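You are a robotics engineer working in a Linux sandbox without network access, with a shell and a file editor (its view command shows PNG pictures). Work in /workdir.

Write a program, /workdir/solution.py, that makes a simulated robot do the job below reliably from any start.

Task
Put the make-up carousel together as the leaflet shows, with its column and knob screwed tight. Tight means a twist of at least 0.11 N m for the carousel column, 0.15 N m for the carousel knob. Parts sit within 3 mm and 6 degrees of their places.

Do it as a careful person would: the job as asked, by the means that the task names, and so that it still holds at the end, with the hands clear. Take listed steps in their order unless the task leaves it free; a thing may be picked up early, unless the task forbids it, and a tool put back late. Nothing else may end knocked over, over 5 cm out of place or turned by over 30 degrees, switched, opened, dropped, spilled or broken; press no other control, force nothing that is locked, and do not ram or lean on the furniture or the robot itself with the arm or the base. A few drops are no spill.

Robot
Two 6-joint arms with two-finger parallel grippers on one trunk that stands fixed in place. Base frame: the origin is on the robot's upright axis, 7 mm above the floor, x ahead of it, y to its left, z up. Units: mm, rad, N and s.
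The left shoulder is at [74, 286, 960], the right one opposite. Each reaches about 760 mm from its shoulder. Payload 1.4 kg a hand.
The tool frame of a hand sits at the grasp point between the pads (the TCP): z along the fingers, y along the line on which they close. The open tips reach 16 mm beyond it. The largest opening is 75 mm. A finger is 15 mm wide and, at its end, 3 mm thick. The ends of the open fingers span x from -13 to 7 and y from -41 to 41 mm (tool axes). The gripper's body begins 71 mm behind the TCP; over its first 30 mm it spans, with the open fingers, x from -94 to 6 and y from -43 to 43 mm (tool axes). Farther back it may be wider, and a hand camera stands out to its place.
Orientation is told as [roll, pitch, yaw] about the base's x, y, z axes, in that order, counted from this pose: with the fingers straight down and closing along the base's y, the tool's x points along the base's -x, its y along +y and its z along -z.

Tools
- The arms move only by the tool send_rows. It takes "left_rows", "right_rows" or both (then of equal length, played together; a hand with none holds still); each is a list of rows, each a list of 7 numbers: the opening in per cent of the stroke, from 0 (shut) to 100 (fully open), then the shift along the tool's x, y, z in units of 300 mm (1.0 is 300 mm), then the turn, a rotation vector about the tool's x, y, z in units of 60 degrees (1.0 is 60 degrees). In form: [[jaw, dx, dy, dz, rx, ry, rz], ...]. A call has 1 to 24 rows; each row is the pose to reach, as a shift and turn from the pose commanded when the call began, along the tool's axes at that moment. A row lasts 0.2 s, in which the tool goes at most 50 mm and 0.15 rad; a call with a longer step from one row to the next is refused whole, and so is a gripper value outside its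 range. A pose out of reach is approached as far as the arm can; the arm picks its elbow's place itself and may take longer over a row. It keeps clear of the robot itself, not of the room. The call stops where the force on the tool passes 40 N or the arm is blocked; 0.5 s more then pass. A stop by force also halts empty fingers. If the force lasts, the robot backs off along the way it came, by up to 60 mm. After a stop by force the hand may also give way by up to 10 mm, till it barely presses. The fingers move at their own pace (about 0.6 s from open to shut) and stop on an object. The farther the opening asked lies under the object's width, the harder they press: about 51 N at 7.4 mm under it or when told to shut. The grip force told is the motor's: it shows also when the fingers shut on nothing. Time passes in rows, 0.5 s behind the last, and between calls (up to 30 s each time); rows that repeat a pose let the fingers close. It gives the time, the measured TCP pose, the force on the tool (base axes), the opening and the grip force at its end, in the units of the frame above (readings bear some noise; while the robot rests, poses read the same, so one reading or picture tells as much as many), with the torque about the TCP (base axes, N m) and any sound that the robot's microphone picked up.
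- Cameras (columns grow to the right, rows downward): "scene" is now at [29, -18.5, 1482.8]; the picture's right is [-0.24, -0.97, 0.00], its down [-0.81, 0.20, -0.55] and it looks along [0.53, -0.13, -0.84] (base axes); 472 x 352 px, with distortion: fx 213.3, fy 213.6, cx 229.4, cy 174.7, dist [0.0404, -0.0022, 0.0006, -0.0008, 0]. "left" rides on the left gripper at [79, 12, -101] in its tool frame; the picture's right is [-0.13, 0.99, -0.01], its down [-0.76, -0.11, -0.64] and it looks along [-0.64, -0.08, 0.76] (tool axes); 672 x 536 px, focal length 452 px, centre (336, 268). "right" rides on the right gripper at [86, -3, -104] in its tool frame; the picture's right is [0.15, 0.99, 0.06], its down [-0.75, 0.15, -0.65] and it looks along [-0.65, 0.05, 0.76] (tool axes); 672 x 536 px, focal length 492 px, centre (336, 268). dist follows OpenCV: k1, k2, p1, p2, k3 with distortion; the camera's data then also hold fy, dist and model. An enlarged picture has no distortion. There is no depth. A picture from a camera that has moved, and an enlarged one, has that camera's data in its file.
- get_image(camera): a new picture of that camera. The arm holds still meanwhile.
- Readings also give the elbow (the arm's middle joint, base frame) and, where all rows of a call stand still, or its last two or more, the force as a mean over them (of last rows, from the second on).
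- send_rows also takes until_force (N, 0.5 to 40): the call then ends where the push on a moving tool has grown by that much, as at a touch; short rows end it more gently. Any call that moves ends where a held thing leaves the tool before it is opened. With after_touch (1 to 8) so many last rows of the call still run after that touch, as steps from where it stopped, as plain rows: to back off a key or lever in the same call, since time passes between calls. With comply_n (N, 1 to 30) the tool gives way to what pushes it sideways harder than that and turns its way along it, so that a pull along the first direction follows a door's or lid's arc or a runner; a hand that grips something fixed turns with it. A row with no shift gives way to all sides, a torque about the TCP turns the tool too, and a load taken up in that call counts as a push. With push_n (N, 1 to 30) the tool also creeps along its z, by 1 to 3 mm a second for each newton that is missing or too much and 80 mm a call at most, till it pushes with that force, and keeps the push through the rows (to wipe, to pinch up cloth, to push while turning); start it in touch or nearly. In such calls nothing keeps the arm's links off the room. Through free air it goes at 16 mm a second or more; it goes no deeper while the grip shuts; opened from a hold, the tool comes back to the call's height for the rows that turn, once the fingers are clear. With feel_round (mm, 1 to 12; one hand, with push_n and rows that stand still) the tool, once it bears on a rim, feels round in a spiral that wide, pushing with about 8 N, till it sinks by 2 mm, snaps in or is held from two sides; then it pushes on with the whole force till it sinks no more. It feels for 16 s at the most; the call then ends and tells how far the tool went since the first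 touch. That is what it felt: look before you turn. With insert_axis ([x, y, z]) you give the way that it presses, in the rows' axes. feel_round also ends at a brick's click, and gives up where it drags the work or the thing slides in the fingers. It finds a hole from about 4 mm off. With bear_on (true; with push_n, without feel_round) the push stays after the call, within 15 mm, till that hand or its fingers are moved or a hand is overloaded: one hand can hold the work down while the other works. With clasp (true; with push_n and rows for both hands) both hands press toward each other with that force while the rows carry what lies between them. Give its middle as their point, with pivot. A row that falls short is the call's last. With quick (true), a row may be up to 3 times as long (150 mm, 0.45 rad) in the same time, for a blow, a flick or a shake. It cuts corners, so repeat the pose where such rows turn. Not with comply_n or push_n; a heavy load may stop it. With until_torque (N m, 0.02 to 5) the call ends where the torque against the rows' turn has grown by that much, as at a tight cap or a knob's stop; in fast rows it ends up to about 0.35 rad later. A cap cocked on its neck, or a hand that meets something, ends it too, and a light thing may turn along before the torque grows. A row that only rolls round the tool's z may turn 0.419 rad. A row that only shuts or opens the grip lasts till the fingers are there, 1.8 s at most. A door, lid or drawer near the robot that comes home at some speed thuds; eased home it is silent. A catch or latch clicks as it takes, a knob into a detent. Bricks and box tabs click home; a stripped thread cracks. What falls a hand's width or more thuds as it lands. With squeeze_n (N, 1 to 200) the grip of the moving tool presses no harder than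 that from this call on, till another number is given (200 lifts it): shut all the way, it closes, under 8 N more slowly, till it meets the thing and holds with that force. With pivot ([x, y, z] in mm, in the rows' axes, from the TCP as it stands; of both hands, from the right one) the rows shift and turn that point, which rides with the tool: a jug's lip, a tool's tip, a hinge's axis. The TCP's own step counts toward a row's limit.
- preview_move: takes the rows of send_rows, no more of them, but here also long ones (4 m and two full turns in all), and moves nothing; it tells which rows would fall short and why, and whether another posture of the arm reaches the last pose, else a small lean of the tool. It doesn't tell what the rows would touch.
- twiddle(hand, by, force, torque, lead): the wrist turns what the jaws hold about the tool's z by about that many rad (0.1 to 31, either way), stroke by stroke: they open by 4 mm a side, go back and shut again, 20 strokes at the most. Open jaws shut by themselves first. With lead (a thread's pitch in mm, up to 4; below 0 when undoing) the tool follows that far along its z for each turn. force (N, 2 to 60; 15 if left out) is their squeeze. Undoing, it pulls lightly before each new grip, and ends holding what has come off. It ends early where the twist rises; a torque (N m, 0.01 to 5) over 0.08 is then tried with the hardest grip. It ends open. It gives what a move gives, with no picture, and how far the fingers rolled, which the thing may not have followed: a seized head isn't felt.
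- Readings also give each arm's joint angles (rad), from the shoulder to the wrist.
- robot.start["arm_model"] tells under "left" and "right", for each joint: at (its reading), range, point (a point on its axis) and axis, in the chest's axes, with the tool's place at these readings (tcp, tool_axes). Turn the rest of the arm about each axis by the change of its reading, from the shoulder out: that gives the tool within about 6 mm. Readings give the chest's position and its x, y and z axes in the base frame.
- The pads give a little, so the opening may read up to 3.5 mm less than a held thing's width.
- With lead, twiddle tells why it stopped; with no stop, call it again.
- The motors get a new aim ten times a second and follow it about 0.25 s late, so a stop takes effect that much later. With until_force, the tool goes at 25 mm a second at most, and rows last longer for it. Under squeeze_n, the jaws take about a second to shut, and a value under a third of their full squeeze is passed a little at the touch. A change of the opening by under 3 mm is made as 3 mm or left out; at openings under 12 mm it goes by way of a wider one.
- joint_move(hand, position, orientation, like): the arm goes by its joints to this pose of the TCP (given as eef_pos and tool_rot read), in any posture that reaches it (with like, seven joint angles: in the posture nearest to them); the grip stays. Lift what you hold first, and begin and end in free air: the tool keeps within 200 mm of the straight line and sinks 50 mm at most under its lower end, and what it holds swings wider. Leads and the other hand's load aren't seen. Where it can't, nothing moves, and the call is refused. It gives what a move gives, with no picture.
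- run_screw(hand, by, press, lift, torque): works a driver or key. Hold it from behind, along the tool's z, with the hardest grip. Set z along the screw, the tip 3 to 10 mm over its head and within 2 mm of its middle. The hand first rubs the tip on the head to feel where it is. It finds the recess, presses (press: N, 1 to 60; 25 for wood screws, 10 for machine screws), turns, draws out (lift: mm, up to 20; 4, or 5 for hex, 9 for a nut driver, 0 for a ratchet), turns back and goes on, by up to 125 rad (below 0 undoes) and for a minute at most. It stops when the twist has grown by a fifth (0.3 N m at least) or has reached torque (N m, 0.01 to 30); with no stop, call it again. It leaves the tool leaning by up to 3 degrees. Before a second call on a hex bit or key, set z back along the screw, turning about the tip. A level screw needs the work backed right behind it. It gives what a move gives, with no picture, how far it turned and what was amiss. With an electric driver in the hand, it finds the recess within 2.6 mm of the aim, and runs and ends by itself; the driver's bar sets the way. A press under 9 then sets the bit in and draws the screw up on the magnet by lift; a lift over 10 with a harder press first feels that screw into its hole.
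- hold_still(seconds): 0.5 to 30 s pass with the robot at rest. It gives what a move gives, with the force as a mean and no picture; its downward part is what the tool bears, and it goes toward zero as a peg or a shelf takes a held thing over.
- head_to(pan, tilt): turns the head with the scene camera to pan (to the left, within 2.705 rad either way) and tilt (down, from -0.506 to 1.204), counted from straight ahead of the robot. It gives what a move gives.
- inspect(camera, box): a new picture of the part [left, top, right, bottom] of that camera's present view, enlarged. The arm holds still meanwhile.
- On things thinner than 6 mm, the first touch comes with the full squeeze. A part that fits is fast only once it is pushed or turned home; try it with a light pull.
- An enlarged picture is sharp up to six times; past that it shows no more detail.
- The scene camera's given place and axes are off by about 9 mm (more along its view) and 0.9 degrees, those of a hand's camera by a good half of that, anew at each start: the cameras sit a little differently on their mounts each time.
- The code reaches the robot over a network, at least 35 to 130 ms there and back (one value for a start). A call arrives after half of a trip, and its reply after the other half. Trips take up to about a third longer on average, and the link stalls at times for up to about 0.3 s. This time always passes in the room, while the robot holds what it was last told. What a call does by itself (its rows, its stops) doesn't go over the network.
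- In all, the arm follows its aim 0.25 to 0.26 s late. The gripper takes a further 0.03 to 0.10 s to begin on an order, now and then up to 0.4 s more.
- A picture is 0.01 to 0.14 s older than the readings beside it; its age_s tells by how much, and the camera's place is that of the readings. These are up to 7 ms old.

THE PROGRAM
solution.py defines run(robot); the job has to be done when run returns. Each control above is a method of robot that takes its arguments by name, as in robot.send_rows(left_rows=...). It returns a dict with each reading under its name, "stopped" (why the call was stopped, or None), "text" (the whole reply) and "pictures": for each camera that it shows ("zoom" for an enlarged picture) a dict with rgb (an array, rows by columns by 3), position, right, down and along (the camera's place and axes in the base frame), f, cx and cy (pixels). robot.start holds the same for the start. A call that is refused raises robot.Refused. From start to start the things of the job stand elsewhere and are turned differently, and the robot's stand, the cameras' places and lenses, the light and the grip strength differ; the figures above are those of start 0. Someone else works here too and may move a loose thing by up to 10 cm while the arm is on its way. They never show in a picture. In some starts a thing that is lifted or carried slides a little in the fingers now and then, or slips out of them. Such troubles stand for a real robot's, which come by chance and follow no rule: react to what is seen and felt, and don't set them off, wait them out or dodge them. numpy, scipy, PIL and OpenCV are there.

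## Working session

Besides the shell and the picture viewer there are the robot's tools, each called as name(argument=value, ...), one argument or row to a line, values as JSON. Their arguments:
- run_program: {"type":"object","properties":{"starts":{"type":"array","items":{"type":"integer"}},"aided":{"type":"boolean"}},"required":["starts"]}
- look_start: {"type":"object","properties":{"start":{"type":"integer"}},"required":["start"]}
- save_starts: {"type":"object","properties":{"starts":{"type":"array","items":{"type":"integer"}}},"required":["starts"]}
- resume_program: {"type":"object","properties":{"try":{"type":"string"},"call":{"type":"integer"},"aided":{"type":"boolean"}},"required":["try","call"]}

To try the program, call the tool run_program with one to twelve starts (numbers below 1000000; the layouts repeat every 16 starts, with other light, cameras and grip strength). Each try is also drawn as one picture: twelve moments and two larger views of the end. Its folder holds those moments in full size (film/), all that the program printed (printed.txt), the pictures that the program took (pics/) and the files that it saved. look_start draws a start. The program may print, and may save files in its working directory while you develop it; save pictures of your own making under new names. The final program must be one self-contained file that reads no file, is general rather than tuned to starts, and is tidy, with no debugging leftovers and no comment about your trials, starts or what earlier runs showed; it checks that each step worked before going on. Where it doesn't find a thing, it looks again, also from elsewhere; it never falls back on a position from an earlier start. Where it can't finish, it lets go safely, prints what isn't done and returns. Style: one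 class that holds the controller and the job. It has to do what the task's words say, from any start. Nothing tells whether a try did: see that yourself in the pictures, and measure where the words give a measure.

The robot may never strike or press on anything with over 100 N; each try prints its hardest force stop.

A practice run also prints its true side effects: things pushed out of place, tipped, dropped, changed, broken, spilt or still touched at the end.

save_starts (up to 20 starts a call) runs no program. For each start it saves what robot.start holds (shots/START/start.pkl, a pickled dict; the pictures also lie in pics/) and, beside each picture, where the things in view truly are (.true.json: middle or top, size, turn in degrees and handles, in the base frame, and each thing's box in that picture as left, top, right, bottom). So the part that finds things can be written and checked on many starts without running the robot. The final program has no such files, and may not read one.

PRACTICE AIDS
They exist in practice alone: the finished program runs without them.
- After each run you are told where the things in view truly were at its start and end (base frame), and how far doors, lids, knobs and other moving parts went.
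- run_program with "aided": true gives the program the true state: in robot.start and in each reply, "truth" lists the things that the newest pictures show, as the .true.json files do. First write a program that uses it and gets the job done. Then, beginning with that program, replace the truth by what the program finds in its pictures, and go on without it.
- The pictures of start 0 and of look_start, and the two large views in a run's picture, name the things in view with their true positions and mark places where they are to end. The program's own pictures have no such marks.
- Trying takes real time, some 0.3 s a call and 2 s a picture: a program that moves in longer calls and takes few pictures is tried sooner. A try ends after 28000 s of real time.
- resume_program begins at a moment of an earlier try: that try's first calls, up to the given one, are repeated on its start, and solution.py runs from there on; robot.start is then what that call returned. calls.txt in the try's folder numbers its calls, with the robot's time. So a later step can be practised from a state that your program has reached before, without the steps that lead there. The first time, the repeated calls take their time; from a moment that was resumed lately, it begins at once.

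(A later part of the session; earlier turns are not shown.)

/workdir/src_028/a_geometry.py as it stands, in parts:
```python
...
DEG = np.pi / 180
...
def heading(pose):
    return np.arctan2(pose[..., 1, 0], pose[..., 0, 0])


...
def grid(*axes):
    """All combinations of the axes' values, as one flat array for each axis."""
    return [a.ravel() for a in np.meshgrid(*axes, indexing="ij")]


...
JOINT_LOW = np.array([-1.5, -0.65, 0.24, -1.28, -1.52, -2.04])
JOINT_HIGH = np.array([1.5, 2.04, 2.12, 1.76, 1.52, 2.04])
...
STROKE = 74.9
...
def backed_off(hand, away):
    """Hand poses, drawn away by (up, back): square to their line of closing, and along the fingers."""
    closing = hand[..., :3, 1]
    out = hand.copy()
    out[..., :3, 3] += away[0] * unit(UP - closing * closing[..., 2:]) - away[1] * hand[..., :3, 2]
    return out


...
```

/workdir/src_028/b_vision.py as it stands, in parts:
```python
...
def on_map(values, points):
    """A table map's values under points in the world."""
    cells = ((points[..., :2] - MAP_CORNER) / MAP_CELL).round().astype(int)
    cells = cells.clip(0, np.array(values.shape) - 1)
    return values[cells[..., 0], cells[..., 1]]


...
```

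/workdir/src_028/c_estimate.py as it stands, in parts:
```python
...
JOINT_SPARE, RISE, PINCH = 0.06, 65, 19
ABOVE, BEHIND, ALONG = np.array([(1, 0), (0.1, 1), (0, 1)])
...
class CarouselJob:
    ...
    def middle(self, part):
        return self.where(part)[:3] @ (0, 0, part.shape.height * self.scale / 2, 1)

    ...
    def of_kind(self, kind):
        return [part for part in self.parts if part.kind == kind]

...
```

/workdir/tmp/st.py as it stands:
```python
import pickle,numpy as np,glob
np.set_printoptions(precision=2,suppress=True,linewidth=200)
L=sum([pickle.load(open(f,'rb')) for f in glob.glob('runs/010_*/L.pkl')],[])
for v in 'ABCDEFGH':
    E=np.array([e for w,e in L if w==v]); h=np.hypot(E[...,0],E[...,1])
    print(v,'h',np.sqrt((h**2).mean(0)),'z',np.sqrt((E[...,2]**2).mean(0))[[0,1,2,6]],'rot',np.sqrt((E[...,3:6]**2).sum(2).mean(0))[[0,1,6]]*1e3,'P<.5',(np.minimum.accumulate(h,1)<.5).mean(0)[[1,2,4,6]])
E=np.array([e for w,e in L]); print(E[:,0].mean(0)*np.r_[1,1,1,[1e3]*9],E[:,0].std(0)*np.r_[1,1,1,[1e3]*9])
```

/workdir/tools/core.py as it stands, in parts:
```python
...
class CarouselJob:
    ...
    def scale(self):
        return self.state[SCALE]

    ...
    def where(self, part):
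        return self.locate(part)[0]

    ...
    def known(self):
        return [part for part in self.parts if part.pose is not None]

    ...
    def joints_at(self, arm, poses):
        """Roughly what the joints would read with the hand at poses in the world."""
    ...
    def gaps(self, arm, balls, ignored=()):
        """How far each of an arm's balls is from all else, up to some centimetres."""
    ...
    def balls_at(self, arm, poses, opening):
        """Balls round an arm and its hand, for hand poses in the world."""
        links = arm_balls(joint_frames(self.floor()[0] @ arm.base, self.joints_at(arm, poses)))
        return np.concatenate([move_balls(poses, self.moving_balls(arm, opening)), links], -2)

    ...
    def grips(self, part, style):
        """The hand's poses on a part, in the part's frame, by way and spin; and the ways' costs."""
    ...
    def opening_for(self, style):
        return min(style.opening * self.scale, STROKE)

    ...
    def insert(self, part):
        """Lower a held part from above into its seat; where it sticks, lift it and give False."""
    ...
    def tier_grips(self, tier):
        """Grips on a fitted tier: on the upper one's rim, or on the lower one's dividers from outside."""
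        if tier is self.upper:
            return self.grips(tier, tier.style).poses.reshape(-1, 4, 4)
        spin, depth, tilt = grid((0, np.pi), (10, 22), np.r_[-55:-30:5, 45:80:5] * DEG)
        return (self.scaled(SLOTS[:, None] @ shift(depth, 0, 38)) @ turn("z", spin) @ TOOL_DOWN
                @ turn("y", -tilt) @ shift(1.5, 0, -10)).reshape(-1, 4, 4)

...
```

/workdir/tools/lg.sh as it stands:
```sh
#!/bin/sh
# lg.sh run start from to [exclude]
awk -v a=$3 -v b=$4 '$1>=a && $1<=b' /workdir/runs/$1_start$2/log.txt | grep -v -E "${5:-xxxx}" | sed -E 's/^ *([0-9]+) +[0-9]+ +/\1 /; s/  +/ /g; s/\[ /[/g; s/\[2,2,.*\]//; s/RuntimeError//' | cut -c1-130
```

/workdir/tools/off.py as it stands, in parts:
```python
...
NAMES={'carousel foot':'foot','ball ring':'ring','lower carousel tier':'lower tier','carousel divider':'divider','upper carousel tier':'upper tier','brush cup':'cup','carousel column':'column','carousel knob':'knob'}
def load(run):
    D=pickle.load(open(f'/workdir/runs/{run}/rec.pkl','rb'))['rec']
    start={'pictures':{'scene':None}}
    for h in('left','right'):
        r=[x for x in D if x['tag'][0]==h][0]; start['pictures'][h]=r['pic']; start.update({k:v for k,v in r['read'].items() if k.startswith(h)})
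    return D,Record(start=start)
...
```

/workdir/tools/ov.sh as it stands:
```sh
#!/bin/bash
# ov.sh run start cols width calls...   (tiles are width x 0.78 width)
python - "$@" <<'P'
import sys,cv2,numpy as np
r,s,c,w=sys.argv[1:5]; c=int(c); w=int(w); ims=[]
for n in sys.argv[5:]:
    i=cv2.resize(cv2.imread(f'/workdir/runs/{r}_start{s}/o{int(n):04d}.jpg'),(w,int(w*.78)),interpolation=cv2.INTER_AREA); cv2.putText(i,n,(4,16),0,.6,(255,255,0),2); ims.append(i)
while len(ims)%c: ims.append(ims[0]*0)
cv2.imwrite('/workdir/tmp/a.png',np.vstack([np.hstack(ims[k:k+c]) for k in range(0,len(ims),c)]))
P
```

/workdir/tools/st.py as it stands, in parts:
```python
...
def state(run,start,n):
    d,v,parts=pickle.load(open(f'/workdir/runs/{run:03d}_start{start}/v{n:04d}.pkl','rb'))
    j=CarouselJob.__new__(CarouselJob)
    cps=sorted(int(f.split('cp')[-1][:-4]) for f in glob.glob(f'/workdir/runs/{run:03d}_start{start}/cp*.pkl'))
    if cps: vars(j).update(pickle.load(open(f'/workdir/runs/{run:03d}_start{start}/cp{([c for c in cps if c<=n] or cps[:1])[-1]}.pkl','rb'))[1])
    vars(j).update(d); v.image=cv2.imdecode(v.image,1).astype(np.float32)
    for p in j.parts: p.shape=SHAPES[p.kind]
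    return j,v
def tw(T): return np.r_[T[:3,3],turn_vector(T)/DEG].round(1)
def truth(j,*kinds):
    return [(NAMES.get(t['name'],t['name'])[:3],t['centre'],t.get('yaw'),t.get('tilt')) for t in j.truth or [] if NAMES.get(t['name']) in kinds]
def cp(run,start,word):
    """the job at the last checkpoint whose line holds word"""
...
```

View /workdir/tmp/a.png

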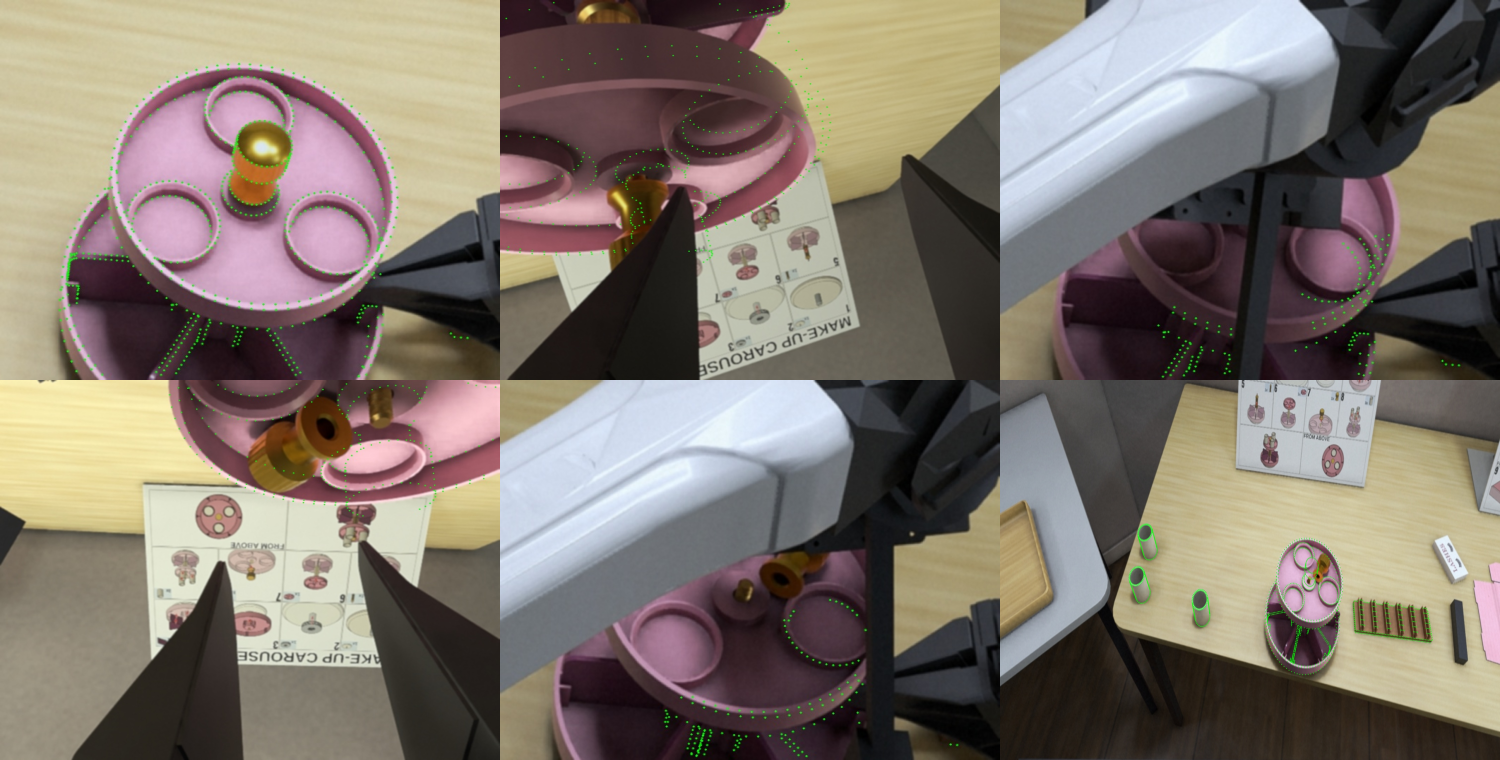

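```bash
cd /workdir && cat > tmp/q2.py <<'E'
import sys; sys.path.insert(0,'tools')
from st import *
j=cp(28,28,"lay_on ('knob'")
L,R=j.arms
print('heading',heading(j.where(j.lower))/DEG, j.where(j.lower)[:3,3])
braces=j.tier_grips(j.lower); poses=j.where(j.lower)@braces
spin, depth, tilt = grid((0, 180), (10, 22), np.r_[-55:-30:5, 45:80:5])
n=len(spin)
for k in range(len(poses)):
    row=[]
    for share,w in ((0,PINCH),(.5,PINCH),(1,STROKE)):
        p=backed_off(poses[k],share*RISE*BEHIND); q=j.joints_at(L,p); b=j.balls_at(L,p,w); g=j.gaps(L,b,(R,))
        room=np.minimum(q-JOINT_LOW,JOINT_HIGH-q)
        row.append((round(float(room.min()),2),int(room.argmin())+1,round(float(g.min()),1),b[g.argmin()].round().astype(int).tolist()))
    if row[0][0]>-0.1 and row[0][2]>-8: print(k//n,spin[k%n],depth[k%n],tilt[k%n],row[0],row[2])
E
python tmp/q2.py | cut -c1-170 | head -30; grep -n -A14 'def best_stroke' src/*.py | cut -d- -f3- | cut -c1-130; grep -n -E '^[A-Z_, ]+ = ' src/a_geometry.py | sed -n 1,45p | cut -c1-140
```

```text
heading -33.69294203723476 [ 408.58 -135.68   25.21]
2 180 10 60 (0.48, 3, -3.4, [435, -57, 151, 13]) (0.42, 3, 15.1, [429, 140, 96, 21])
2 180 10 65 (0.42, 3, 0.8, [425, 82, 43, 21]) (0.35, 3, -3.4, [429, 141, 77, 21])
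2 180 10 70 (0.37, 3, 3.4, [424, 79, 30, 21]) (0.3, 3, -21.7, [428, 140, 59, 21])
2 180 10 75 (0.34, 3, -4.0, [424, 76, 17, 21]) (0.24, 3, -19.7, [428, 138, 40, 21])
2 180 22 50 (0.58, 3, -6.4, [434, -60, 153, 13]) (0.54, 3, 67.9, [378, -11, 112, 2])
2 180 22 55 (0.51, 3, -7.3, [426, 95, 70, 21]) (0.47, 3, 33.8, [429, 149, 114, 21])
2 180 22 75 (0.31, 3, -4.5, [425, 87, 17, 21]) (0.24, 3, -13.1, [429, 150, 40, 21])
3 180 10 60 (0.14, 3, -2.8, [354, -74, 151, 13]) (-0.05, 3, -26.0, [164, 60, 278, 60])
3 180 10 65 (0.09, 3, -1.1, [196, 36, 220, 60]) (-0.12, 3, -32.2, [152, 70, 256, 60])
3 180 10 70 (0.04, 3, -7.8, [187, 44, 202, 60]) (-0.18, 3, -36.5, [143, 80, 233, 60])
3 180 22 50 (0.24, 3, -5.8, [356, -76, 153, 13]) (0.11, 3, -14.3, [181, 42, 317, 60])
3 180 22 55 (0.17, 3, 1.5, [350, -72, 153, 13]) (0.0, 3, -24.1, [167, 55, 299, 60])
3 180 22 60 (0.1, 3, -0.8, [196, 34, 238, 60]) (-0.09, 3, -31.6, [155, 66, 279, 60])
src/a_geometry.py:277:def best_stroke(grips, good):
    """Of rings of grips, the longest run of good ones; a leaning hand counts for less."""
    runs = [np.roll(ring, -first, 0)[:np.roll(free, -first).argmin()]
            for ring, free in zip(grips, good) for first in np.flatnonzero(free & ~np.roll(free, 1))]
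    return max(runs, key=lambda run: (run[:, 2, 2] ** 2).sum(), default=())


def lean_costs(hands):
    """How awkward hand poses are for leaning, above all along their line of closing."""
    return 1 + hands[..., 2, 2] + 4 * hands[..., 2, 1] ** 2


def ball_gaps(balls, others):
    """How far each of the balls (..., 4) is from the nearest of the others (n, 4)."""
    apart = (cdist(balls[..., :3].reshape(-1, 3), others[:, :3]) - others[:, 3]).min(1)
19:DEG = np.pi / 180
20:UP = np.array([0.0, 0.0, 1.0])
129:JOINT_AXES = "zyyyxz"
130:UPPER_ARM, FOREARM, WRIST = 264.0, 252.3, 74.0
131:LINKS = [shift(), shift(x=20), shift(z=UPPER_ARM), shift(z=FOREARM), shift(z=WRIST), shift()]
132:TOOL = shift(44, 0, 166.6)
133:TOOL_DOWN = turn("y", np.pi)
134:JOINT_LOW = np.array([-1.5, -0.65, 0.24, -1.28, -1.52, -2.04])
135:JOINT_HIGH = np.array([1.5, 2.04, 2.12, 1.76, 1.52, 2.04])
136:JOINT_USUAL = np.array([0, 0.5, 1.26, 0.74, 0, 0])
137:LINK_WEIGHTS = np.array([13.7, 9.8, 7.8, 5.9])
138:LINK_BALLS = [np.linspace((0, 0, size / 6, 45), (0, 0, size, 45), 6) for size in (UPPER_ARM, FOREARM)]
140:STROKE = 74.9
143:FINGER_OUTSIDE = np.array([(6.2, 21.1, -44), (6, 7.6, -11.5), (5.8, 2.9, 15.5)])
144:FINGER_BACK = np.array([(6, 0.1, 16), (-5, 0, 16), (-17.7, 0.1, 2.1), (-48.5, 2.1, -32)])
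148:JOINT_ERRORS = 0.01 * np.array([
156:BUILD_ERRORS = [(1, 0, 1), (1, 1, 0.5), (2, 2, 0.7), (2, 5, 0.004), (3, 2, 0.7), (5, 2, 1),
160:BASE_ERRORS, ELBOW_SLACK = np.array([11, 4, 4, 0.004, 0.016, 0.015]), 0.15
162:DRIFT = np.array([0.45, 0.45, 0.45, 0.0017, 0.0017, 0.0017])
437:HOLDER_SLOTS = np.arange(-85, 86, 34)
439:SIDEWAYS = 87 * DEG
440:SEAT_OFFSET = 47.0
441:SLOT_OFFSET = 55.5
442:SEATS = spins(3) @ shift(SEAT_OFFSET, 0, 4)
443:SLOTS = spins(6) @ shift(SLOT_OFFSET, 0, 4)
444:SHAPES = {
484:COUNTS = {"divider": 6, "cup": 3}
487:PLACES = {
514:STYLES = {
532:TOWS = {
```

```bash
cd /workdir && cat > tmp/q3.py <<'E'
import sys; sys.path.insert(0,'tools')
from st import *
j=cp(24,17,"screw ('knob'")
for p in j.of_kind('cup'): print(tw(j.where(p)),j.middle(p).round(),p.seen)
print(j.where(j.lower)[:3,3],tw(j.where(j.holder)),j.scale)
p=[p for p in j.of_kind('cup') if j.where(p)[2,2]<.5][0]
g=j.grips(p,STYLES['cup'][0]); R=j.arms[1]
hands=j.where(p)@g.poses
for w in range(hands.shape[0]):
  for s in range(hands.shape[1]):
    h=hands[w,s]
    if h[2,2]>-.5 or abs(h[2,1])>.2: continue
    row=[]
    for share,o in ((0,j.opening_for(g.style)),(1,STROKE)):
        q=backed_off(h,share*RISE*ABOVE); a=j.joints_at(R,q); b=j.balls_at(R,q,o); gp=j.gaps(R,b,(p,j.arms[0]))
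        room=np.minimum(a-JOINT_LOW,JOINT_HIGH-a)
        row.append((round(float(room.min()),2),int(room.argmin())+1,round(float(gp.min()),1),b[gp.argmin()].round().astype(int).tolist()))
    if row[0][0]>0: print(w,s,h[:3,2].round(1),row)
print(on_map(j.free_room,j.middle(p)[None]))
E
python tmp/q3.py | cut -c1-150 | head -24; grep -n 'def ' src/c_estimate.py src/b_vision.py | cut -d: -f2- | sed 's/    def //; s/def //' | tr '\n' ' ' | cut -c1-3000
```

```text
[ 373.5 -193.1   21.4   11.2   88.8  -11.6] [ 404. -201.   22.] True
[533.2  96.4  -0.1  -0.2   0.1   2.8] [533.  97.  32.] True
[478.5 139.8   0.6   0.3   0.5 -53. ] [479. 140.  33.] True
[473.34 -89.5   27.12] [ 420.4 -480.6   -0.    -0.    -0.   -71.9] 1.0642869309229015
19 0 [-0.5  0.1 -0.9] [(0.13, 4, -18.8, [511, -179, 58, 20]), (-0.03, 4, -8.8, [475, -163, 145, 20])]
20 0 [-0.3  0.1 -0.9] [(0.42, 4, -16.5, [484, -172, 79, 20]), (0.25, 4, -15.4, [465, -160, 152, 20])]
21 0 [-0.2  0.  -1. ] [(0.67, 4, -16.7, [494, -175, 84, 20]), (0.48, 4, -20.0, [454, -157, 156, 20])]
22 0 [ 0. -0. -1.] [(0.61, 3, -12.0, [493, -181, 79, 13]), (0.69, 3, -21.7, [442, -154, 159, 20])]
23 0 [ 0.2 -0.  -1. ] [(0.41, 3, -6.1, [483, -178, 89, 13]), (0.49, 3, -21.4, [429, -151, 159, 20])]
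24 0 [ 0.3 -0.1 -0.9] [(0.22, 3, -7.0, [416, -154, 92, 20]), (0.31, 3, -17.8, [437, -153, 165, 20])]
25 0 [ 0.5 -0.1 -0.9] [(0.05, 3, -16.1, [404, -151, 88, 20]), (0.13, 3, -20.8, [424, -150, 165, 20])]
[446.99]
21:__init__(self, robot): 42:scale(self): 45:add_states(self, spreads): 52:make_arm(self, name, side): 63:note(self, reply): 70:note_pose(self, arm, read): 84:floor(self): 90:corrected(self, pose, slopes, slot): 96:locate_hand(self, arm): 106:locate_camera(self, view): 113:locate_carrier(self, part): 120:locate(self, part): 124:where(self, part): 127:hand(self, arm): 130:loosen(self, part, spreads, frame=None): 137:middle(self, part): 140:put(self, part, pose, spreads, parent=None, arm=None, frame=None, kept=(0,) * 6): 157:spread(self, slopes, blur): 160:update(self, fit): 171:known(self): 174:of_kind(self, kind): 177:lose(self, part): 181:in_holder(self, part): 184:robot_balls(self, arm): 191:view_from(self, picture, arm=None): 200:hand_view(self, arm): 203:in_sight(self, view, part, pose, seen, points): 225:visible_edges(self, view, part, pose, seen): 231:fit(self, view, part, sighted=False): 256:surprise(self, fit): 262:freedom(self, part): 271:observe(self, view, part): 300:look(self, view, parts=None): 304:    clearness(part): 322:snapshot(self): 325:revert(self, snapshot): 330:unsettle(self, arm, amount): 334:observe_fingers(self, view): 357:enlarged(self, bearing, focal): 369:head_view(self, point): 374:table_view(self): 388:view_tints(self, view): 396:map_table(self, view): 414:rest_poses(self, part, usual=True): 430:likely_poses(self, view, part, rests, tint, fresh): 460:unexplained(self, view, but=None): 472:looks_right(self, view, part, seen, tint): 474:    share(colour, points): 487:overlaps(self, part): 494:distance(self, part, points): 499:find(self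, view, kind, usual=True, earlier=()): 510:    attempt(part, pose): 538:find_all(self, view): 545:forget_missing(self, view): 554:find_carousel(self, view): 565:    match(pose): 574:find_holder(self, view): 599:observe_top(self, view, part): 612:observe_turn(self, view, part): 5:camera_pose(picture): 12:make_view(picture, arm=None): 20:project(view, points): 25:in_picture(view, pixels, border=3): 29:sample(image, pixels): 34:edge_directions(image): 45:edge_field(view, blur): 53:edge_match(view, edges, poses, blur): 74:thinned(rows, count): 79:edge_geometry(view, edges, pose): 91:nearest_edges(view, pixels, normals, reach): 111:snap(view, edges, pose, root, starts, widths): 139:displaced(pose, change): 146:fit_outline(view, edges_at, pose, spread, random): 159:around(centres, pixels, count): 199:on_map(values, points): 206:tints(colours): 212:has_colour(colour, tint): 
```

```bash
cd /workdir && grep -E 'let_go (foot|ring|lower|column|upper|knob)|RAISE|place_foot' runs/024_start17/log.txt | head -14 | sed -E 's/^ *([0-9]+) +[0-9]+ +/\1 /; s/  +/ /g' | cut -c1-70; sed -n 300,333p src/c_estimate.py; sed -n 357,628p src/c_estimate.py
```

```text
49 place_foot
68 let_go column [ 466.6 -305. 15.8] [2,2,0.10,0.00,0.00,0.03]
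86 RAISE RuntimeError('the right arm was stopped: stopped in row 11 (r
93 place_foot
160 let_go foot [484.8 -62.6 0. ] [2,2,0.10,0.00,0.00,0.03]
165 CHECKPOINT place_foot () True cpu 21
199 let_go ring [484.7 -62.7 15. ] [1,1,3,0.04,0.04,0.04] foot
321 let_go lower tier [471.3 -87.1 27.1] [1,1,3,0.04,0.04,0.04] foot
513 RAISE RuntimeError("the divider doesn't sit right")
664 let_go column [ 537.8 -249.6 16. ] [2,2,0.10,0.00,0.00,0.03]
706 let_go column [471.7 -87. 70.1] [1,1,3,0.04,0.04,0.04] lower tier
843 let_go upper tier [472.3 -88.4 154.6] [1,1,3,0.04,0.04,0.04] lower
867 let_go knob [486.9 178.5 14.5] [2,2,0.10,0.00,0.00,0.03]
898 let_go knob [472.4 -87.4 171.4] [1,1,3,0.04,0.04,0.04] lower tier
    def look(self, view, parts=None):
        """Observe the parts in a view, the clearest first, and note which were seen."""
        camera = inverse(self.locate_camera(view)[0])

        def clearness(part):
            pose = self.where(part)
            edges = self.visible_edges(view, part, pose, camera @ pose)
            return len(edges) * (part.kind != "divider")

        parts = sorted(parts or self.known(), key=clearness, reverse=True)
        before, outcomes = self.snapshot(), []
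        # A false first match makes the others fail, so then another part goes first.
        for first in range(3):
            self.revert(before)
            for part in parts[first:] + parts[:first]:
                part.seen = self.observe(view, part)
            seen = [part.seen for part in parts]
            outcomes.append((seen.count(True) - seen.count(False), self.snapshot()))
            if seen.count(False) <= max(seen.count(True) / 3, 1):
                break
        self.revert(max(outcomes, key=lambda outcome: outcome[0])[1])

    def snapshot(self):
        return self.state.copy(), self.covariance.copy(), [dict(vars(part)) for part in self.parts]

    def revert(self, snapshot):
        self.state, self.covariance = snapshot[0].copy(), snapshot[1].copy()
        for part, fields in zip(self.parts, snapshot[2]):
            vars(part).update(fields)

    def unsettle(self, arm, amount):
        """Allow for more of the tool's twist that its readings don't show."""
        self.covariance[arm.drift_slot, arm.drift_slot] += np.diag(amount * DRIFT) ** 2

    def enlarged(self, bearing, focal):
        """An enlarged picture of the head camera, round a bearing (right, down)."""
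        lens = self.lens
        size = np.array(lens["rgb"].shape[1::-1])
        square = np.dot(bearing, bearing)
        k1, k2 = lens.get("dist", (0, 0))[:2]
        middle = (lens["cx"], lens["cy"]) + (1 + k1 * square + k2 * square ** 2) * lens["f"] * bearing
        half = size / 2 * lens["f"] / focal
        middle = np.clip(middle, half, size - half)
        box = np.r_[middle - half, middle + half].round(2).tolist()
        return self.robot.inspect(camera="scene", box=box)["pictures"]["zoom"]

    def head_view(self, point):
        """A close view of a point from the head."""
        local = inverse(self.locate_camera(self.overview)[0])[:3] @ np.r_[point, 1]
        return self.view_from(self.enlarged(local[:2] / local[2], 1300))

    def table_view(self):
        """A sharp view of the whole table, pieced together from enlarged pictures."""
        focal, size = 850, np.array([1340, 670])
        whole = np.zeros((*size[::-1], 3), np.uint8)
        for bearing in itertools.product((-0.52, 0.52, 0), (-0.1925, 0.1925)):
            tile = self.enlarged(np.array(bearing), focal)
            ratio = focal / tile["f"]
            offset = size / 2 - 0.5 - ratio * (np.array([tile["cx"], tile["cy"]]) - 0.5)
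            cv2.warpAffine(np.asarray(tile["rgb"], np.uint8), np.c_[np.eye(2) * ratio, offset],
                           size.tolist(), whole, borderMode=cv2.BORDER_TRANSPARENT)
        return self.view_from(dict(tile, rgb=whole, f=focal, cx=size[0] / 2, cy=size[1] / 2))

    # ------------------------------------------------------------ finding

    def view_tints(self, view):
        """The tints of a view's pixels, counted from the table's."""
        x, y = grid(np.arange(420, 740, 10), np.arange(-500, 200, 10))
        pixels = project(view, apply(inverse(self.locate_camera(view)[0]), np.c_[x, y, 0 * x]))
        pixels = np.r_[pixels[in_picture(view, pixels)], [view.size / 3]]
        tint = tints(view.image)
        return tint - np.median(sample(tint, pixels[None])[0], axis=0)

    def map_table(self, view):
        """Map how far each spot lies from the table's rim and from foreign things."""
        pixels = project(view, apply(inverse(self.locate_camera(view)[0]), MAP_POINTS))
        tint = self.view_tints(view)
        bare = sample(has_colour("table", tint).astype(np.float32), pixels) > 0.5
        lit = bare & (sample(tint, pixels)[..., 0] > -0.5)
        _, labels, sizes, _ = cv2.connectedComponentsWithStats(
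            cv2.erode(lit.astype(np.uint8), np.ones((5, 5))))
        largest = labels == 1 + sizes[1:, cv2.CC_STAT_AREA].argmax()
        table = cv2.fillConvexPoly(np.zeros(bare.shape, np.uint8),
                                   cv2.convexHull(cv2.findNonZero(largest.astype(np.uint8))), 1)
        self.table_room = MAP_CELL * cv2.distanceTransform(table, cv2.DIST_L2, 5)
        foreign = table & ~bare & (sample(self.unexplained(view), pixels) > 0.5)
        _, labels, sizes, _ = cv2.connectedComponentsWithStats(
            cv2.morphologyEx(foreign, cv2.MORPH_OPEN, np.ones((3, 3))))
        foreign = (labels > 0) & (sizes[labels, cv2.CC_STAT_AREA] > 50)
        self.free_room = MAP_CELL * cv2.distanceTransform(np.uint8(~foreign), cv2.DIST_L2, 5)

    def rest_poses(self, part, usual=True):
        """The usual, or else the unusual, ways for a part to rest on the table."""
        shape, yaws = part.shape, spins(36)
        centred = shift(z=-shape.height * self.scale / 2)
        standing = np.eye(4)[None]
        lying = yaws @ shift(z=shape.radius * self.scale) @ turn("y", 90 * DEG) @ centred
        if part.kind == "divider":
            if usual:
                return spins(72)[:36] @ shift(z=8 * self.scale)
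            leans = turn("x", np.radians([0, 20, 40, 60, 75, 90])) @ turn("y", [0.2, 0, 0, 0, 0, 0])
            heights = shift(z=self.scale * np.array([31, 31, 28, 23, 16, 8]))
            return (yaws[:, None] @ heights @ leans @ centred).reshape(-1, 4, 4)
        if shape.colour == "gold":
            return lying if usual else standing
        return lying if part.kind == "cup" and not usual else standing

    def likely_poses(self, view, part, rests, tint, fresh):
        """The places on the table where a part's colour and outline match best."""
        camera = inverse(self.locate_camera(view)[0])
        coloured = has_colour(part.shape.colour, tint).astype(np.float32)
        density, grown = cv2.blur(coloured * fresh, (25, 25)), cv2.dilate(coloured, np.ones((3, 3)))
        border = edge_directions(cv2.merge([cv2.GaussianBlur(30 * coloured, (0, 0), 1)] * 3))
        view = Record(**{**vars(view),
                         "fields": {0: (edge_field(view, 0) + border) * fresh[..., None]}})
        dx, dy = grid(*[np.arange(-51, 52, 3.0)] * 2)
        height = (rests[0] @ (0, 0, part.shape.height * 0.8, 1))[2]
        poses, scores = [np.zeros((0, 4, 4))], [[]]
        for x, y in zip(*grid(np.arange(290, 900, 105), np.arange(-680, 640, 105))):
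            spots = np.c_[x + dx, y + dy, height + 0 * dx]
            near = sample(density, project(view, apply(camera, spots))[None])[0] > 0.06
            near &= (on_map(self.table_room, spots) > 0) & (self.reach_to(spots).min(0) < 790)
            for rest in rests if near.any() else ():
                eye = inverse(camera @ shift(x, y) @ rest)[:3, 3] / self.scale
                edges = outline(part.shape, eye, part.shape.fold <= 2)
                edges = thinned(edges[~hidden_by_part(part.shape, edges[:, :3], eye, -0.4)], 48)
                trial = shift(x + dx[near], y + dy[near]) @ rest
                points = apply(camera @ trial, coloured_points(part.shape, eye)[:20] * self.scale)
                covered = sample(grown, project(view, points)).mean(1)
                match = edge_match(view, edges * self.scale, camera @ trial, 1.5)
                match *= np.minimum(covered / (0.8 if part.kind == "divider" else 0.25), 1) ** 2
                best = np.argsort(-match)[:40]
                poses.append(trial[best])
                scores.append(match[best])
        poses = np.vstack(poses)[np.argsort(-np.concatenate(scores))]
        return spaced(poses, 11, 8 + COUNTS.get(part.kind, 0))

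    def unexplained(self, view, but=None):
        """A mask of the pixels that show none of the known parts, but one."""
        camera = inverse(self.locate_camera(view)[0])
        mask = np.ones(view.image.shape[:2], np.float32)
        for part in self.known():
            for piece in () if part is but else part.shape.pieces:
                points = apply(camera @ self.where(part), piece * self.scale)
                if points[:, 2].min() > 20:
                    hull = cv2.convexHull(project(view, points).round().astype(np.int32))
                    cv2.fillConvexPoly(mask, hull, 0)
        return cv2.erode(mask, np.ones((3, 3)))

    def looks_right(self, view, part, seen, tint):
        """Whether a part, so seen, has its colour, and has some bare table round it."""
        def share(colour, points):
            return has_colour(colour, sample(tint, project(view, apply(seen, points))[None])).mean()

        shape = part.shape
        covered = share(shape.colour, coloured_points(shape, inverse(seen)[:3, 3]) * self.scale)
        if part.kind == "divider" and (
                covered < 0.65 or share("plum", shape.edges[:, :3] * 1.25 - 6 * UP) > 0.8
                or share("pink", shape.inside) > share("plum", shape.inside) + 0.5):
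            return False
        around = apply(inverse(self.where(part)) @ shift(*self.middle(part)[:2]),
                       circle_edge(max(shape.radius, shape.height / 2) + 22, 0)[:, :3])
        return covered > 0.25 and share("table", around) > 0.2

    def overlaps(self, part):
        """Whether a part, where it is thought to be, would run into another."""
        points = apply(self.where(part), part.shape.inside * self.scale)
        least = 6 if part.kind == "divider" and part.upright else -0.5 if part.upright else -2
        return any(self.distance(other, points).min() < least
                   for other in self.known() if other not in (part, self.holder))

    def distance(self, part, points):
        """Signed distance of points in the world from a part."""
        local = apply(inverse(self.where(part)), points) / self.scale
        return distance_to(part.shape, local) * self.scale

    def find(self, view, kind, usual=True, earlier=()):
        """Search a view of the table for the lost parts of one kind."""
        lost = [part for part in self.of_kind(kind) if part.pose is None]
        if not lost:
            return
        tint, fresh = self.view_tints(view), self.unexplained(view, self.holder)
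        toppled = kind == "divider" and not usual
        lean = 0.03 if kind in ("divider", "knob", "column") or not usual else 0.001
        resting = (8, 0.15, 0.15) if toppled else (20 * lean, lean, lean)
        least = SURE_FIT + 0.06 if toppled else GOOD_FIT if kind == "divider" else SURE_FIT

        def attempt(part, pose):
            part.marked, part.upright = part.shape.fold <= 2 and not toppled, 0 if toppled else np.inf
            part.doubted = kind == "divider" and (toppled or self.prepared)
            self.put(part, pose, (3 + 3 * toppled, 3, *resting, 4 * lean))
            fit = None if self.overlaps(part) else self.fit(view, part, sighted=True)
            good = (fit and fit.score > least and fit.facing > 0.3 * toppled
                    and self.looks_right(view, part, fit.pose, tint)
                    and sample(fresh, project(view, apply(fit.pose, part.shape.inside))[None]).mean() > 0.1)
            part.pose = None
            return fit if good else None

        poses = self.likely_poses(view, lost[0], self.rest_poses(lost[0], usual), tint, fresh)
        fits = [(attempt(lost[0], pose), pose) for pose in (*earlier, *poses)]
        fits = sorted((pair for pair in fits if pair[0]),
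                      key=lambda pair: (0.3 - pair[0].score) * np.sqrt(len(pair[0].edges)))
        wanted = len(lost)
        for first, pose in fits:
            fit = lost and first.score > fits[0][0].score - 0.1 and attempt(lost[0], pose)
            if fit:
                part = lost.pop(0)
                self.put(part, pose, (200, 200, *resting, 20 * lean))
                self.update(fit)
                if part.shape.fold > 2:
                    self.observe_turn(view, part)
                fresh = self.unexplained(view, self.holder)
        if len(lost) < wanted:
            self.find(view, kind, usual, [pose for _, pose in fits])

    def find_all(self, view):
        # After a mishap, a lost divider may well have toppled.
        if self.mishaps % 2:
            self.find(view, "divider", False)
        for usual, kind in itertools.product((True, False), SEARCH_ORDER):
            self.find(view, kind, usual)

    def forget_missing(self, view):
        """Give up the places of the loose parts that a view of the table doesn't bear out."""
        camera, tint = inverse(self.locate_camera(view)[0]), self.view_tints(view)
        for part in self.loose():
            if part.seen and part.kind == "divider" and not part.parent:
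                part.seen = bool(self.looks_right(view, part, camera @ self.where(part), tint))
            if part.seen is False:
                self.lose(part)

    def find_carousel(self, view):
        """See anew where the carousel stands and how its tiers are turned."""
        base = self.lower if self.lower.fitted else self.foot
        if base.fitted and base.seen is False:
            now, tint = self.where(base), self.view_tints(view)
            rests = shift(*-now[:2, 3]) @ now[None]
            for pose in self.likely_poses(view, base, rests, tint, np.ones_like(tint[..., 0]))[:1]:
                self.put(self.foot, pose @ inverse(now) @ self.foot.pose, NUDGED)
            self.look(view)
        dividers = [part for part in self.of_kind("divider") if part.fitted]

        def match(pose):
            self.lower.pose = pose
            return sum(fit.score for fit in (self.fit(view, part) for part in dividers) if fit)

        if self.lower.fitted:
            self.observe_turn(view, self.upper if self.upper.fitted else self.lower)
        if len(dividers) < len(SLOTS) and any(part.seen is False for part in dividers):
            self.lower.pose = max(self.lower.pose @ spins(6), key=match)

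    def find_holder(self, view):
        """Search for the holder under the dividers that stand in it."""
        poses = np.array([self.where(part) for part in self.known() if self.in_holder(part)])
        if self.holder.seen or len(poses) < 3:
            return
        self.lose(self.holder)
        camera, shape = inverse(self.locate_camera(view)[0]), self.holder.shape
        guess = (shift(*np.median(poses[:, :2, 3], 0))
                 @ turn("z", np.angle(-np.exp(2j * heading(poses)).sum()) / 2))
        x, y, yaw = grid(np.arange(-50, 51, 2), np.arange(-26, 27, 2), np.arange(-14, 15, 1.5) * DEG)
        poses = guess @ turn("z", yaw) @ shift(x, y)
        eye = inverse(camera @ guess)[:3, 3] / self.scale
        edges = shape.edges[~hidden_by_part(shape, shape.edges[:, :3], eye, -0.4)]
        masked = Record(**{**vars(view),
                           "fields": {0: edge_field(view, 0) * self.unexplained(view)[..., None]}})
        poses = poses[np.argsort(-edge_match(masked, edges * self.scale, camera @ poses, 1.5))]
        fits = []
        for pose in spaced(poses, 6, 8):
            self.put(self.holder, pose, (2, 2, 0.02, 0.001, 0.001, 0.02))
            fits.append((self.fit(view, self.holder, sighted=True), pose))
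        fit, pose = max(fits, key=lambda pair: pair[0].score if pair[0] else 0)
        self.put(self.holder, pose, (30, 30, 0.02, 0.001, 0.001, 0.2))
        if fit and fit.score > GOOD_FIT:
            self.update(fit)

    def observe_top(self, view, part):
        """Weigh up which long edge of a divider has the round corners, and take that as its top."""
        pose, marks = self.where(part), part.shape.edges[:part.shape.marks] * self.scale
        seen = inverse(self.locate_camera(view)[0]) @ pose
        over = shift(z=part.shape.height * self.scale) @ turn("x", np.pi)
        for sign, way in ((1, np.eye(4)), (-1, over)):
            shown = marks[self.in_sight(view, part, pose @ way, seen @ way, marks[:, :3])]
            if len(shown):
                part.upright += sign * len(shown) * (edge_match(view, shown, seen[None] @ way, 0.7)[0] - 0.1)
        if part.upright < 0:
            part.upright *= -1
            self.put(part, pose @ over, np.zeros(6), part.parent, part.arm, kept=(1,) * 6)

    def observe_turn(self, view, part):
        """Find how a tier is turned, from scratch, by its ribs or seats."""
        pose, shape = self.where(part), part.shape
        seen = inverse(self.locate_camera(view)[0]) @ pose
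        fine = turn("z", np.arange(-5, 5, 0.5) * DEG)
        turns, scores = [], []
        for coarse in turn("z", (np.arange(0, 360 / shape.fold, 10) + 5 - 180 / shape.fold) * DEG):
            marks = shape.edges[:shape.marks] * self.scale
            marks = marks[self.in_sight(view, part, pose @ coarse, seen @ coarse, marks[:, :3])]
            if len(marks) > 12:
                turns += list(coarse @ fine)
                scores += list(edge_match(view, marks, seen @ coarse @ fine, 0.7))
        if turns:
            part.marked = True
            self.put(part, pose @ turns[np.argmax(scores)], (0.5, 0.5, 0, 0, 0, 0.02),
                     part.parent, part.arm, pose, kept=(1, 1, 1, 1, 1, 0))
        return self.observe(view, part)
```

```bash
cd /workdir
tools/lg.sh 028 11 266 300 'lift|PRINT|settled' | cut -c1-125 | head -24; echo; tools/lg.sh 028 14 392 440 'lift|PRINT|settled' | cut -c1-125 | head -24; echo;  tools/lg.sh 028 7 540 585 'lift|PRINT|settled' | cut -c1-125 | tail -22
```

```text
267 offset insert [0.4 -1. 1.1 0. -0.1 0.3]
267 let_go divider [492. -112.5 30.3] [1,1,3,0.04,0.04,0.04] lower tier
272 look r 0.5 low58 div47 div49 cup60(1.3,2d) cup59 cup58(0.1,10d)
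272 check_seat divider right 0
272 offset sits [0. 0.2 -0.1 0.1 -0. -0.3]
272 CHECKPOINT lay_on ('divider',) True cpu 19
272 lay_on divider
272 take divider #4
272 pick divider view #2
272 reach_for right divider [-4.8 0. 45.2] 15.57
274 look r 0.6 div70 col62 upp60 hol45
275 look H div!15
275 RAISE ("the divider isn't where it should be")
275 recover
275 survey
282 look H low70 div!18 div74 div67 div74 div66 div61 col68 upp71 kno69 cup66 cup66 cup55 hol54
282 lay_on divider
282 take divider #4
282 pick divider view #2
282 reach_for right divider [-4.8 0. 45.2] 15.56
284 look r 0.4 low51 div70 div67 div61 div75 div71 col67 upp60 cup68 hol!40
287 look r 0.2 low48 div66(1.9,1d) div54 div63 div64 div58 col!31 upp56 cup66 hol!41
290 jaw 2.2 55.5
291 jaw 2.5 24.2

392 look r 0.5 low77 div62 div64(2.8,4d) kno54 cup64 cup82 cup66
392 check_seat divider right 0
392 offset sits [0. 2.8 0.1 3.9 -0. -0. ]
393 look H low67 div58 div73 kno62 cup76
395 look r 0.3 low68 div76 div72(5.3,4d) kno66 cup74
395 offset sits [1.3 -1.7 -2.3 0.4 -1.8 1.8]
397 look r 2.1 low71 div58 kno68 cup82
400 look r 0.5 low73 div64 div65(1.3,3d) div60 kno72 cup69 cup65
400 offset sits [0.3 -1.8 -1.5 -2.2 -0.4 0.6]
400 CHECKPOINT lay_on ('divider',) True cpu 22
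400 lay_on divider
400 take divider #2
400 pick divider view #2
400 reach_for right divider [10.1 0. 38. ] 14.03
402 look r 0.4 div80 upp71
403 look H div!42
403 RAISE ("the divider isn't where it should be")
403 recover
403 survey
410 look H low65 div54 div66 div55 div61 div44(20.4,7d) div66 col55 upp67 kno62 cup73 cup67 cup71 hol52
410 lay_on divider
410 take divider #2
410 pick divider view #2
410 reach_for right divider [10.1 0. 38. ] 14.02

558 check_seat column right
558 offset sits [0. -0.2 1.3 0. 0. 0. ]
558 survey
566 look H low72 div49 div72 div74 div64 div71 div62 col61 upp74 kno67 cup75 cup74(2.0,4d) cup72 hol52
566 CHECKPOINT screw ('column',) True cpu 34
566 lay_on upper tier
566 take upper tier #2
566 pick upper tier view #2
566 reach_for right upper tier [-72.1 -22.9 24. ] 18.76
568 look r 0.7 low45 upp61 hol44
571 look r 0.1 upp!17 hol42
572 look H upp!12
572 RAISE ("the upper tier isn't where it should be")
572 recover
572 withdraw right
575 survey
582 look H low72 div49 div72 div74 div64 div71 div62 col61 upp!17 kno69 cup75 cup74 cup73 hol52
582 lay_on upper tier
582 take upper tier #2
582 pick upper tier view #2
582 reach_for right upper tier [-75.6 -3.4 24. ] 18.76
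584 look r 1.1 upp60
```

```bash
cd /workdir && tools/lg.sh 024 17 205 327 'lift|PRINT' | cut -c1-105 | tail -42
```

```text
255 jaw 0.0 39.4
258 jaw 0.0 39.4
259 survey
266 look H foo59 rin70 low59(25.2,1d) div84 div76 div70 div70 div70 div59 col67 upp72 kno52 cup71 cup70 c
266 tow lower tier
266 reach_for left lower tier [-12.8 -61.6 21.7] 0
269 look l 0.9 low70
270 jaw 0.0 38.9
272 settled 1 [-1. -0.5 -0.3] 0.2d lag [4. 3. 2.] room 0.31
273 look l 0.9 low60
275 settled 1 [1. -0.5 0.7] 0.2d lag [4. 2. 2.] room 0.24
277 jaw 0.0 39.1
280 jaw 0.0 39.5
281 survey
289 look H foo49(28.1,4d) rin66 low57(32.2,1d) div84 div75 div71 div70 div69 div59 col67 upp72 kno53 cup7
289 pick lower tier view #2
289 reach_for left lower tier [-7.5 4.3 24.4] 74.55
291 look l 0.2 low73
295 settled 2 [-0.5 -0.6 -2.8] 0.4d lag [4. 2. 4.] room 0.43
296 look l 0.6 low63
297 settled 0 [-0.6 0.1 2.7] 0.3d lag [5. 3. 2.] room 0.42
298 jaw 58.0 28.2
302 look l 0.1 low*58
303 look H low*63
303 bring_over lower tier #4 52.49
304 insert lower tier
305 look l 0.0 low*62
306 look H low*?68
308 settled 1 [-0.2 -0.7 -0.3] 0.3d lag [11. -1. 14.] room 0.58
309 look l 0.0 low*62
310 look H low*?67
314 settled 3 [0.5 -0.7 0.9] 0.4d lag [11. -2. 14.] room 0.58
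321 offset insert [0.3 0.3 2.1 0.3 -0.1 0.3]
321 let_go lower tier [471.3 -87.1 27.1] [1,1,3,0.04,0.04,0.04] foot
326 look l 0.4 low75 cup75
326 check_seat lower tier left 0
326 offset sits [-0.2 0.2 -0.2 0.2 0. 0. ]
326 CHECKPOINT lay_on ('lower tier',) True cpu 30
326 lay_on divider
326 take divider #6
326 pick divider view #2
327 reach_for right divider [-1.5 0. 47.3] 15.98
```

```bash
cd /workdir && python - <<'E'
import sys; sys.path.insert(0,'tools')
from st import *
import glob
ns=sorted(int(f[-8:-4]) for f in glob.glob('runs/024_start17/v*.pkl'))
last=None
for n in ns:
    if not 200<n<292: continue
    d=pickle.load(open(f'runs/024_start17/v{n:04d}.pkl','rb'))[0]
    t=[(t['centre'][:2]) for t in d['truth'] or [] if NAMES.get(t['name']) in('foot','lower tier')]
    if t!=last and len(t)==2: print(n,t); last=t
j=cp(24,17,"lay_on ('ring'")
for p in j.known():
    if p.kind!='divider': print(p.kind,j.middle(p).round())
print(j.spot)
E
grep -c ' tow ' runs/028_start*/log.txt runs/024_start*/log.txt | sed 's/runs.//; s/.log.txt//' | tr '\n' ' '; grep -h ' tow ' runs/028_start*/log.txt | awk '{print $4}' | sort | uniq -c; for s in 11 14; do python - $s <<'E'
import sys; sys.path.insert(0,'tools')
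from st import *
s=int(sys.argv[1])
for n in {11:(282,),14:(410,)}[s]:
    j,v=state(28,s,n); print(s,[t[1:] for t in truth(j,'divider') if t[1][2]<780 or s==14][:6])
E
done
```

```text
204 [[489.0, -65.0], [736.0, -22.0]]
226 [[489.0, -65.0], [695.0, 27.0]]
247 [[489.0, -65.0], [693.0, 47.0]]
266 [[489.0, -65.0], [690.0, 67.0]]
289 [[477.0, -90.0], [686.0, 54.0]]
foot [484. -63.  26.]
ring [484. -63.  21.]
lower tier [731. -20.  26.]
column [ 415. -302.   12.]
upper tier [ 656. -484.   11.]
knob [578. 147.  14.]
cup [ 403. -199.   22.]
cup [535.  97.  32.]
cup [481. 142.  32.]
holder [ 419. -480.   12.]
[482 -64   0]
028_start11:1 028_start14:0 028_start18:1 028_start19:2 028_start20:0 028_start22:1 028_start24:1 028_start26:2 028_start28:0 028_start29:0 028_start32:1 028_start7:0 024_start11:1 024_start14:0 024_start15:6 024_start17:12 024_start18:1 024_start25:0 024_start26:0 024_start28:0 024_start5:0 024_start7:0       3 column
      3 knob
      1 lower
      1 ring
      1 upper
11 [([491.0, -220.0, 775.0], 19.0, 0), ([479.0, -271.0, 775.0], -168.0, 0), ([526.0, -320.0, 775.0], -161.0, 0), ([534.0, -341.0, 775.0], -170.0, 0)]
14 [([420.0, 143.0, 781.0], -93.0, 0), ([372.0, 67.0, 781.0], -152.0, 0), ([415.0, 39.0, 781.0], -93.0, 0), ([527.0, -206.0, 761.0], -149.0, 0), ([463.0, 115.0, 781.0], -153.0, 0), ([564.0, -249.0, 761.0], 32.0, 0)]
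```

```bash
cd /workdir && diff -rq src src_028; sed -n '1,41p;171,183p;231,299p' src/c_estimate.py; sed -n '266,276p' src/a_geometry.py; grep -n -A9 'def within_reach' src/a_geometry.py | cut -d- -f2-
```

```text
# ---------------------------------------------------------------- the job

TABLE, SCALE, HEAD = 0, 1, slice(2, 8)
GOOD_FIT, SURE_FIT = 0.41, 0.46
NUDGED = np.array([4, 4, 0.3, 0.005, 0.005, 0.1])
SLIPPED = np.array([4, 0.3, 4, 0.03, 0.15, 0.03])
SEARCH_ORDER = ("lower tier", "upper tier", "foot", "cup", "divider", "column", "knob", "ring")
FOREIGN_HEIGHT, TRUNK_RADIUS, ARMS_APART = 28, 140, 12
JOINT_SPARE, RISE, PINCH = 0.06, 65, 19
ABOVE, BEHIND, ALONG = np.array([(1, 0), (0.1, 1), (0, 1)])
PITCH, MOST_TURNS, SNUG, TIGHT = 1.25, 12, 0.22, 0.42
ATTEMPTS, MOST_STEPS = 6, 40
LIFTING = np.array([0, -1, 0, 1, 0, 0])


class CarouselJob:
    """The estimate of the world, the control of both arms and the job's steps."""

    def __init__(self, robot):
        self.robot = robot
        self.random = np.random.default_rng(0)
        self.state = np.array([738.0, 1.0, 0, 0, 0, 0, 0, 0])
        self.covariance = np.diag([10, 0.05, 5, 5, 8, 0.01, 0.01, 0.01]) ** 2
        self.arms = [self.make_arm("left", 1), self.make_arm("right", -1)]
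        self.parts = [Record(slot=self.add_states(np.zeros(6)), kind=kind, shape=shape, pose=None,
                             parent=None, arm=None, seat=None, fitted=False, tight=False,
                             marked=True, upright=0, doubted=False, seen=None, style=None)
                      for kind, shape in SHAPES.items() for _ in range(COUNTS.get(kind, 1))]
        self.foot, self.ring, self.lower, self.column, self.upper, self.knob, self.holder = (
            part for part in self.parts if part.kind not in COUNTS)
        self.lens = robot.start["pictures"]["scene"]
        self.table_room = self.free_room = np.full(MAP_POINTS.shape[:2], 999.0)
        self.overview = self.spot = None
        self.prepared, self.mishaps = False, 0
        self.note(robot.start)

    # ------------------------------------------------------------ the estimate

    @property
    def known(self):
        return [part for part in self.parts if part.pose is not None]

    def of_kind(self, kind):
        return [part for part in self.parts if part.kind == kind]

    def lose(self, part):
        part.pose = part.parent = part.arm = part.seen = None
        part.fitted = part.tight = False

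    def in_holder(self, part):
        return part.kind == "divider" and not (part.arm or part.parent) and part.pose[2, 2] > 0.93

    def fit(self, view, part, sighted=False):
        """Fit a part's outline near where it is expected; None if it isn't in sight.

        A part that was just sighted in this view keeps to its place in it.
        """
        camera, camera_slopes = self.locate_camera(view)
        pose, slopes = self.locate(part)
        seen = inverse(camera) @ pose
        slopes = np.r_[adjoint(inverse(pose)) @ (slopes - camera_slopes),
                       np.eye(1, len(self.state), SCALE) / self.scale]
        blur = 0.1 * np.r_[1, 1, 1, np.full(4, 1 / part.shape.radius)]
        spread = 1.5 * self.spread(slopes, 4 * blur)
        facing = abs(unit(inverse(seen)[:3, 3])[1]) if part.kind == "divider" else np.inf
        # Seen edge on, a plate tells little of how it lies within its own plane.
        blur[[0, 2, 4]] *= 1 + 1.5 / max(facing, 0.08) ** 2
        blur *= 10 if part is self.holder else 1
        if sighted:
            across = np.c_[np.cross(unit(inverse(seen)[:3, 3]), np.eye(3)), np.zeros((3, 4))]
            spread = np.linalg.inv(np.linalg.inv(spread) + across.T @ across / 3 ** 2)
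        fit = fit_outline(view, lambda at: self.visible_edges(view, part, pose, at),
                          seen, spread, self.random)
        if fit:
            fit.slopes, fit.blur, fit.facing = slopes, blur, facing
        return fit

    def surprise(self, fit):
        """The square of how far a fit would move the estimate, in standard deviations."""
        spread = self.spread(fit.slopes, fit.blur)
        pull = np.linalg.solve(np.eye(7) + fit.information @ spread, fit.pull)
        return pull @ spread @ pull

    def freedom(self, part):
        """What moves if a part does so unnoticed: the body, its spreads and their frame."""
        if part.arm:
            return part, SLIPPED, self.hand(part.arm)
        if not part.fitted:
            return part, NUDGED, None
        wide = (self.lower, self.upper) if self.lower.fitted else (self.foot,)
        return self.foot, NUDGED * (part in wide), None

    def observe(self, view, part):
        """Look for a part where it is expected, then as far off as it may have moved.

        True if it is there, False if it isn't, None if the view can't tell.
        """
        fit = self.fit(view, part)
        if not fit or len(fit.edges) < np.clip(len(part.shape.edges) / 5, 35, 90):
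            return None
        edge_on = fit.facing < 0.15
        if edge_on and (fit.score < GOOD_FIT or self.surprise(fit) > 16):
            return None
        body, spreads, frame = self.freedom(part)
        if fit.score < SURE_FIT + 0.05 and spreads.any() and not edge_on:
            before = self.covariance.copy()
            self.loosen(body, spreads, frame)
            second = self.fit(view, part)
            self.covariance = before
            if second and second.score > fit.score + 0.05 and len(second.edges) >= 35:
                fit = second
        if fit.score < GOOD_FIT or (self.surprise(fit) > 25 and not spreads.any()):
            return False
        for share in (0.1, 0.3, 1, 3):
            if self.surprise(fit) > 16:
                self.loosen(body, spreads * share, frame)
                if view.arm:
                    self.unsettle(view.arm, 1)
        self.update(fit)
        return True

    return np.concatenate([move_balls(frames[k], balls) for k, balls in enumerate(LINK_BALLS, 1)], -2)


def backed_off(hand, away):
    """Hand poses, drawn away by (up, back): square to their line of closing, and along the fingers."""
    closing = hand[..., :3, 1]
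    out = hand.copy()
    out[..., :3, 3] += away[0] * unit(UP - closing * closing[..., 2:]) - away[1] * hand[..., :3, 2]
    return out


202:def within_reach(base, tool):
    """A tool pose, or one near it if the joints don't allow that."""
    joints = joints_for(base, tool)
    joints += max(JOINT_LOW[2] - joints[2], 0) * np.array([0, -0.49, 1, -0.51, 0, 0])
    return joint_frames(base, joints.clip(JOINT_LOW, JOINT_HIGH))[-1]


def error_twists(frames, joints, directions):
    """For each joint, the twists that unit errors give the arm beyond it."""
    points = [frame[:3, 3] for frame in frames]
```

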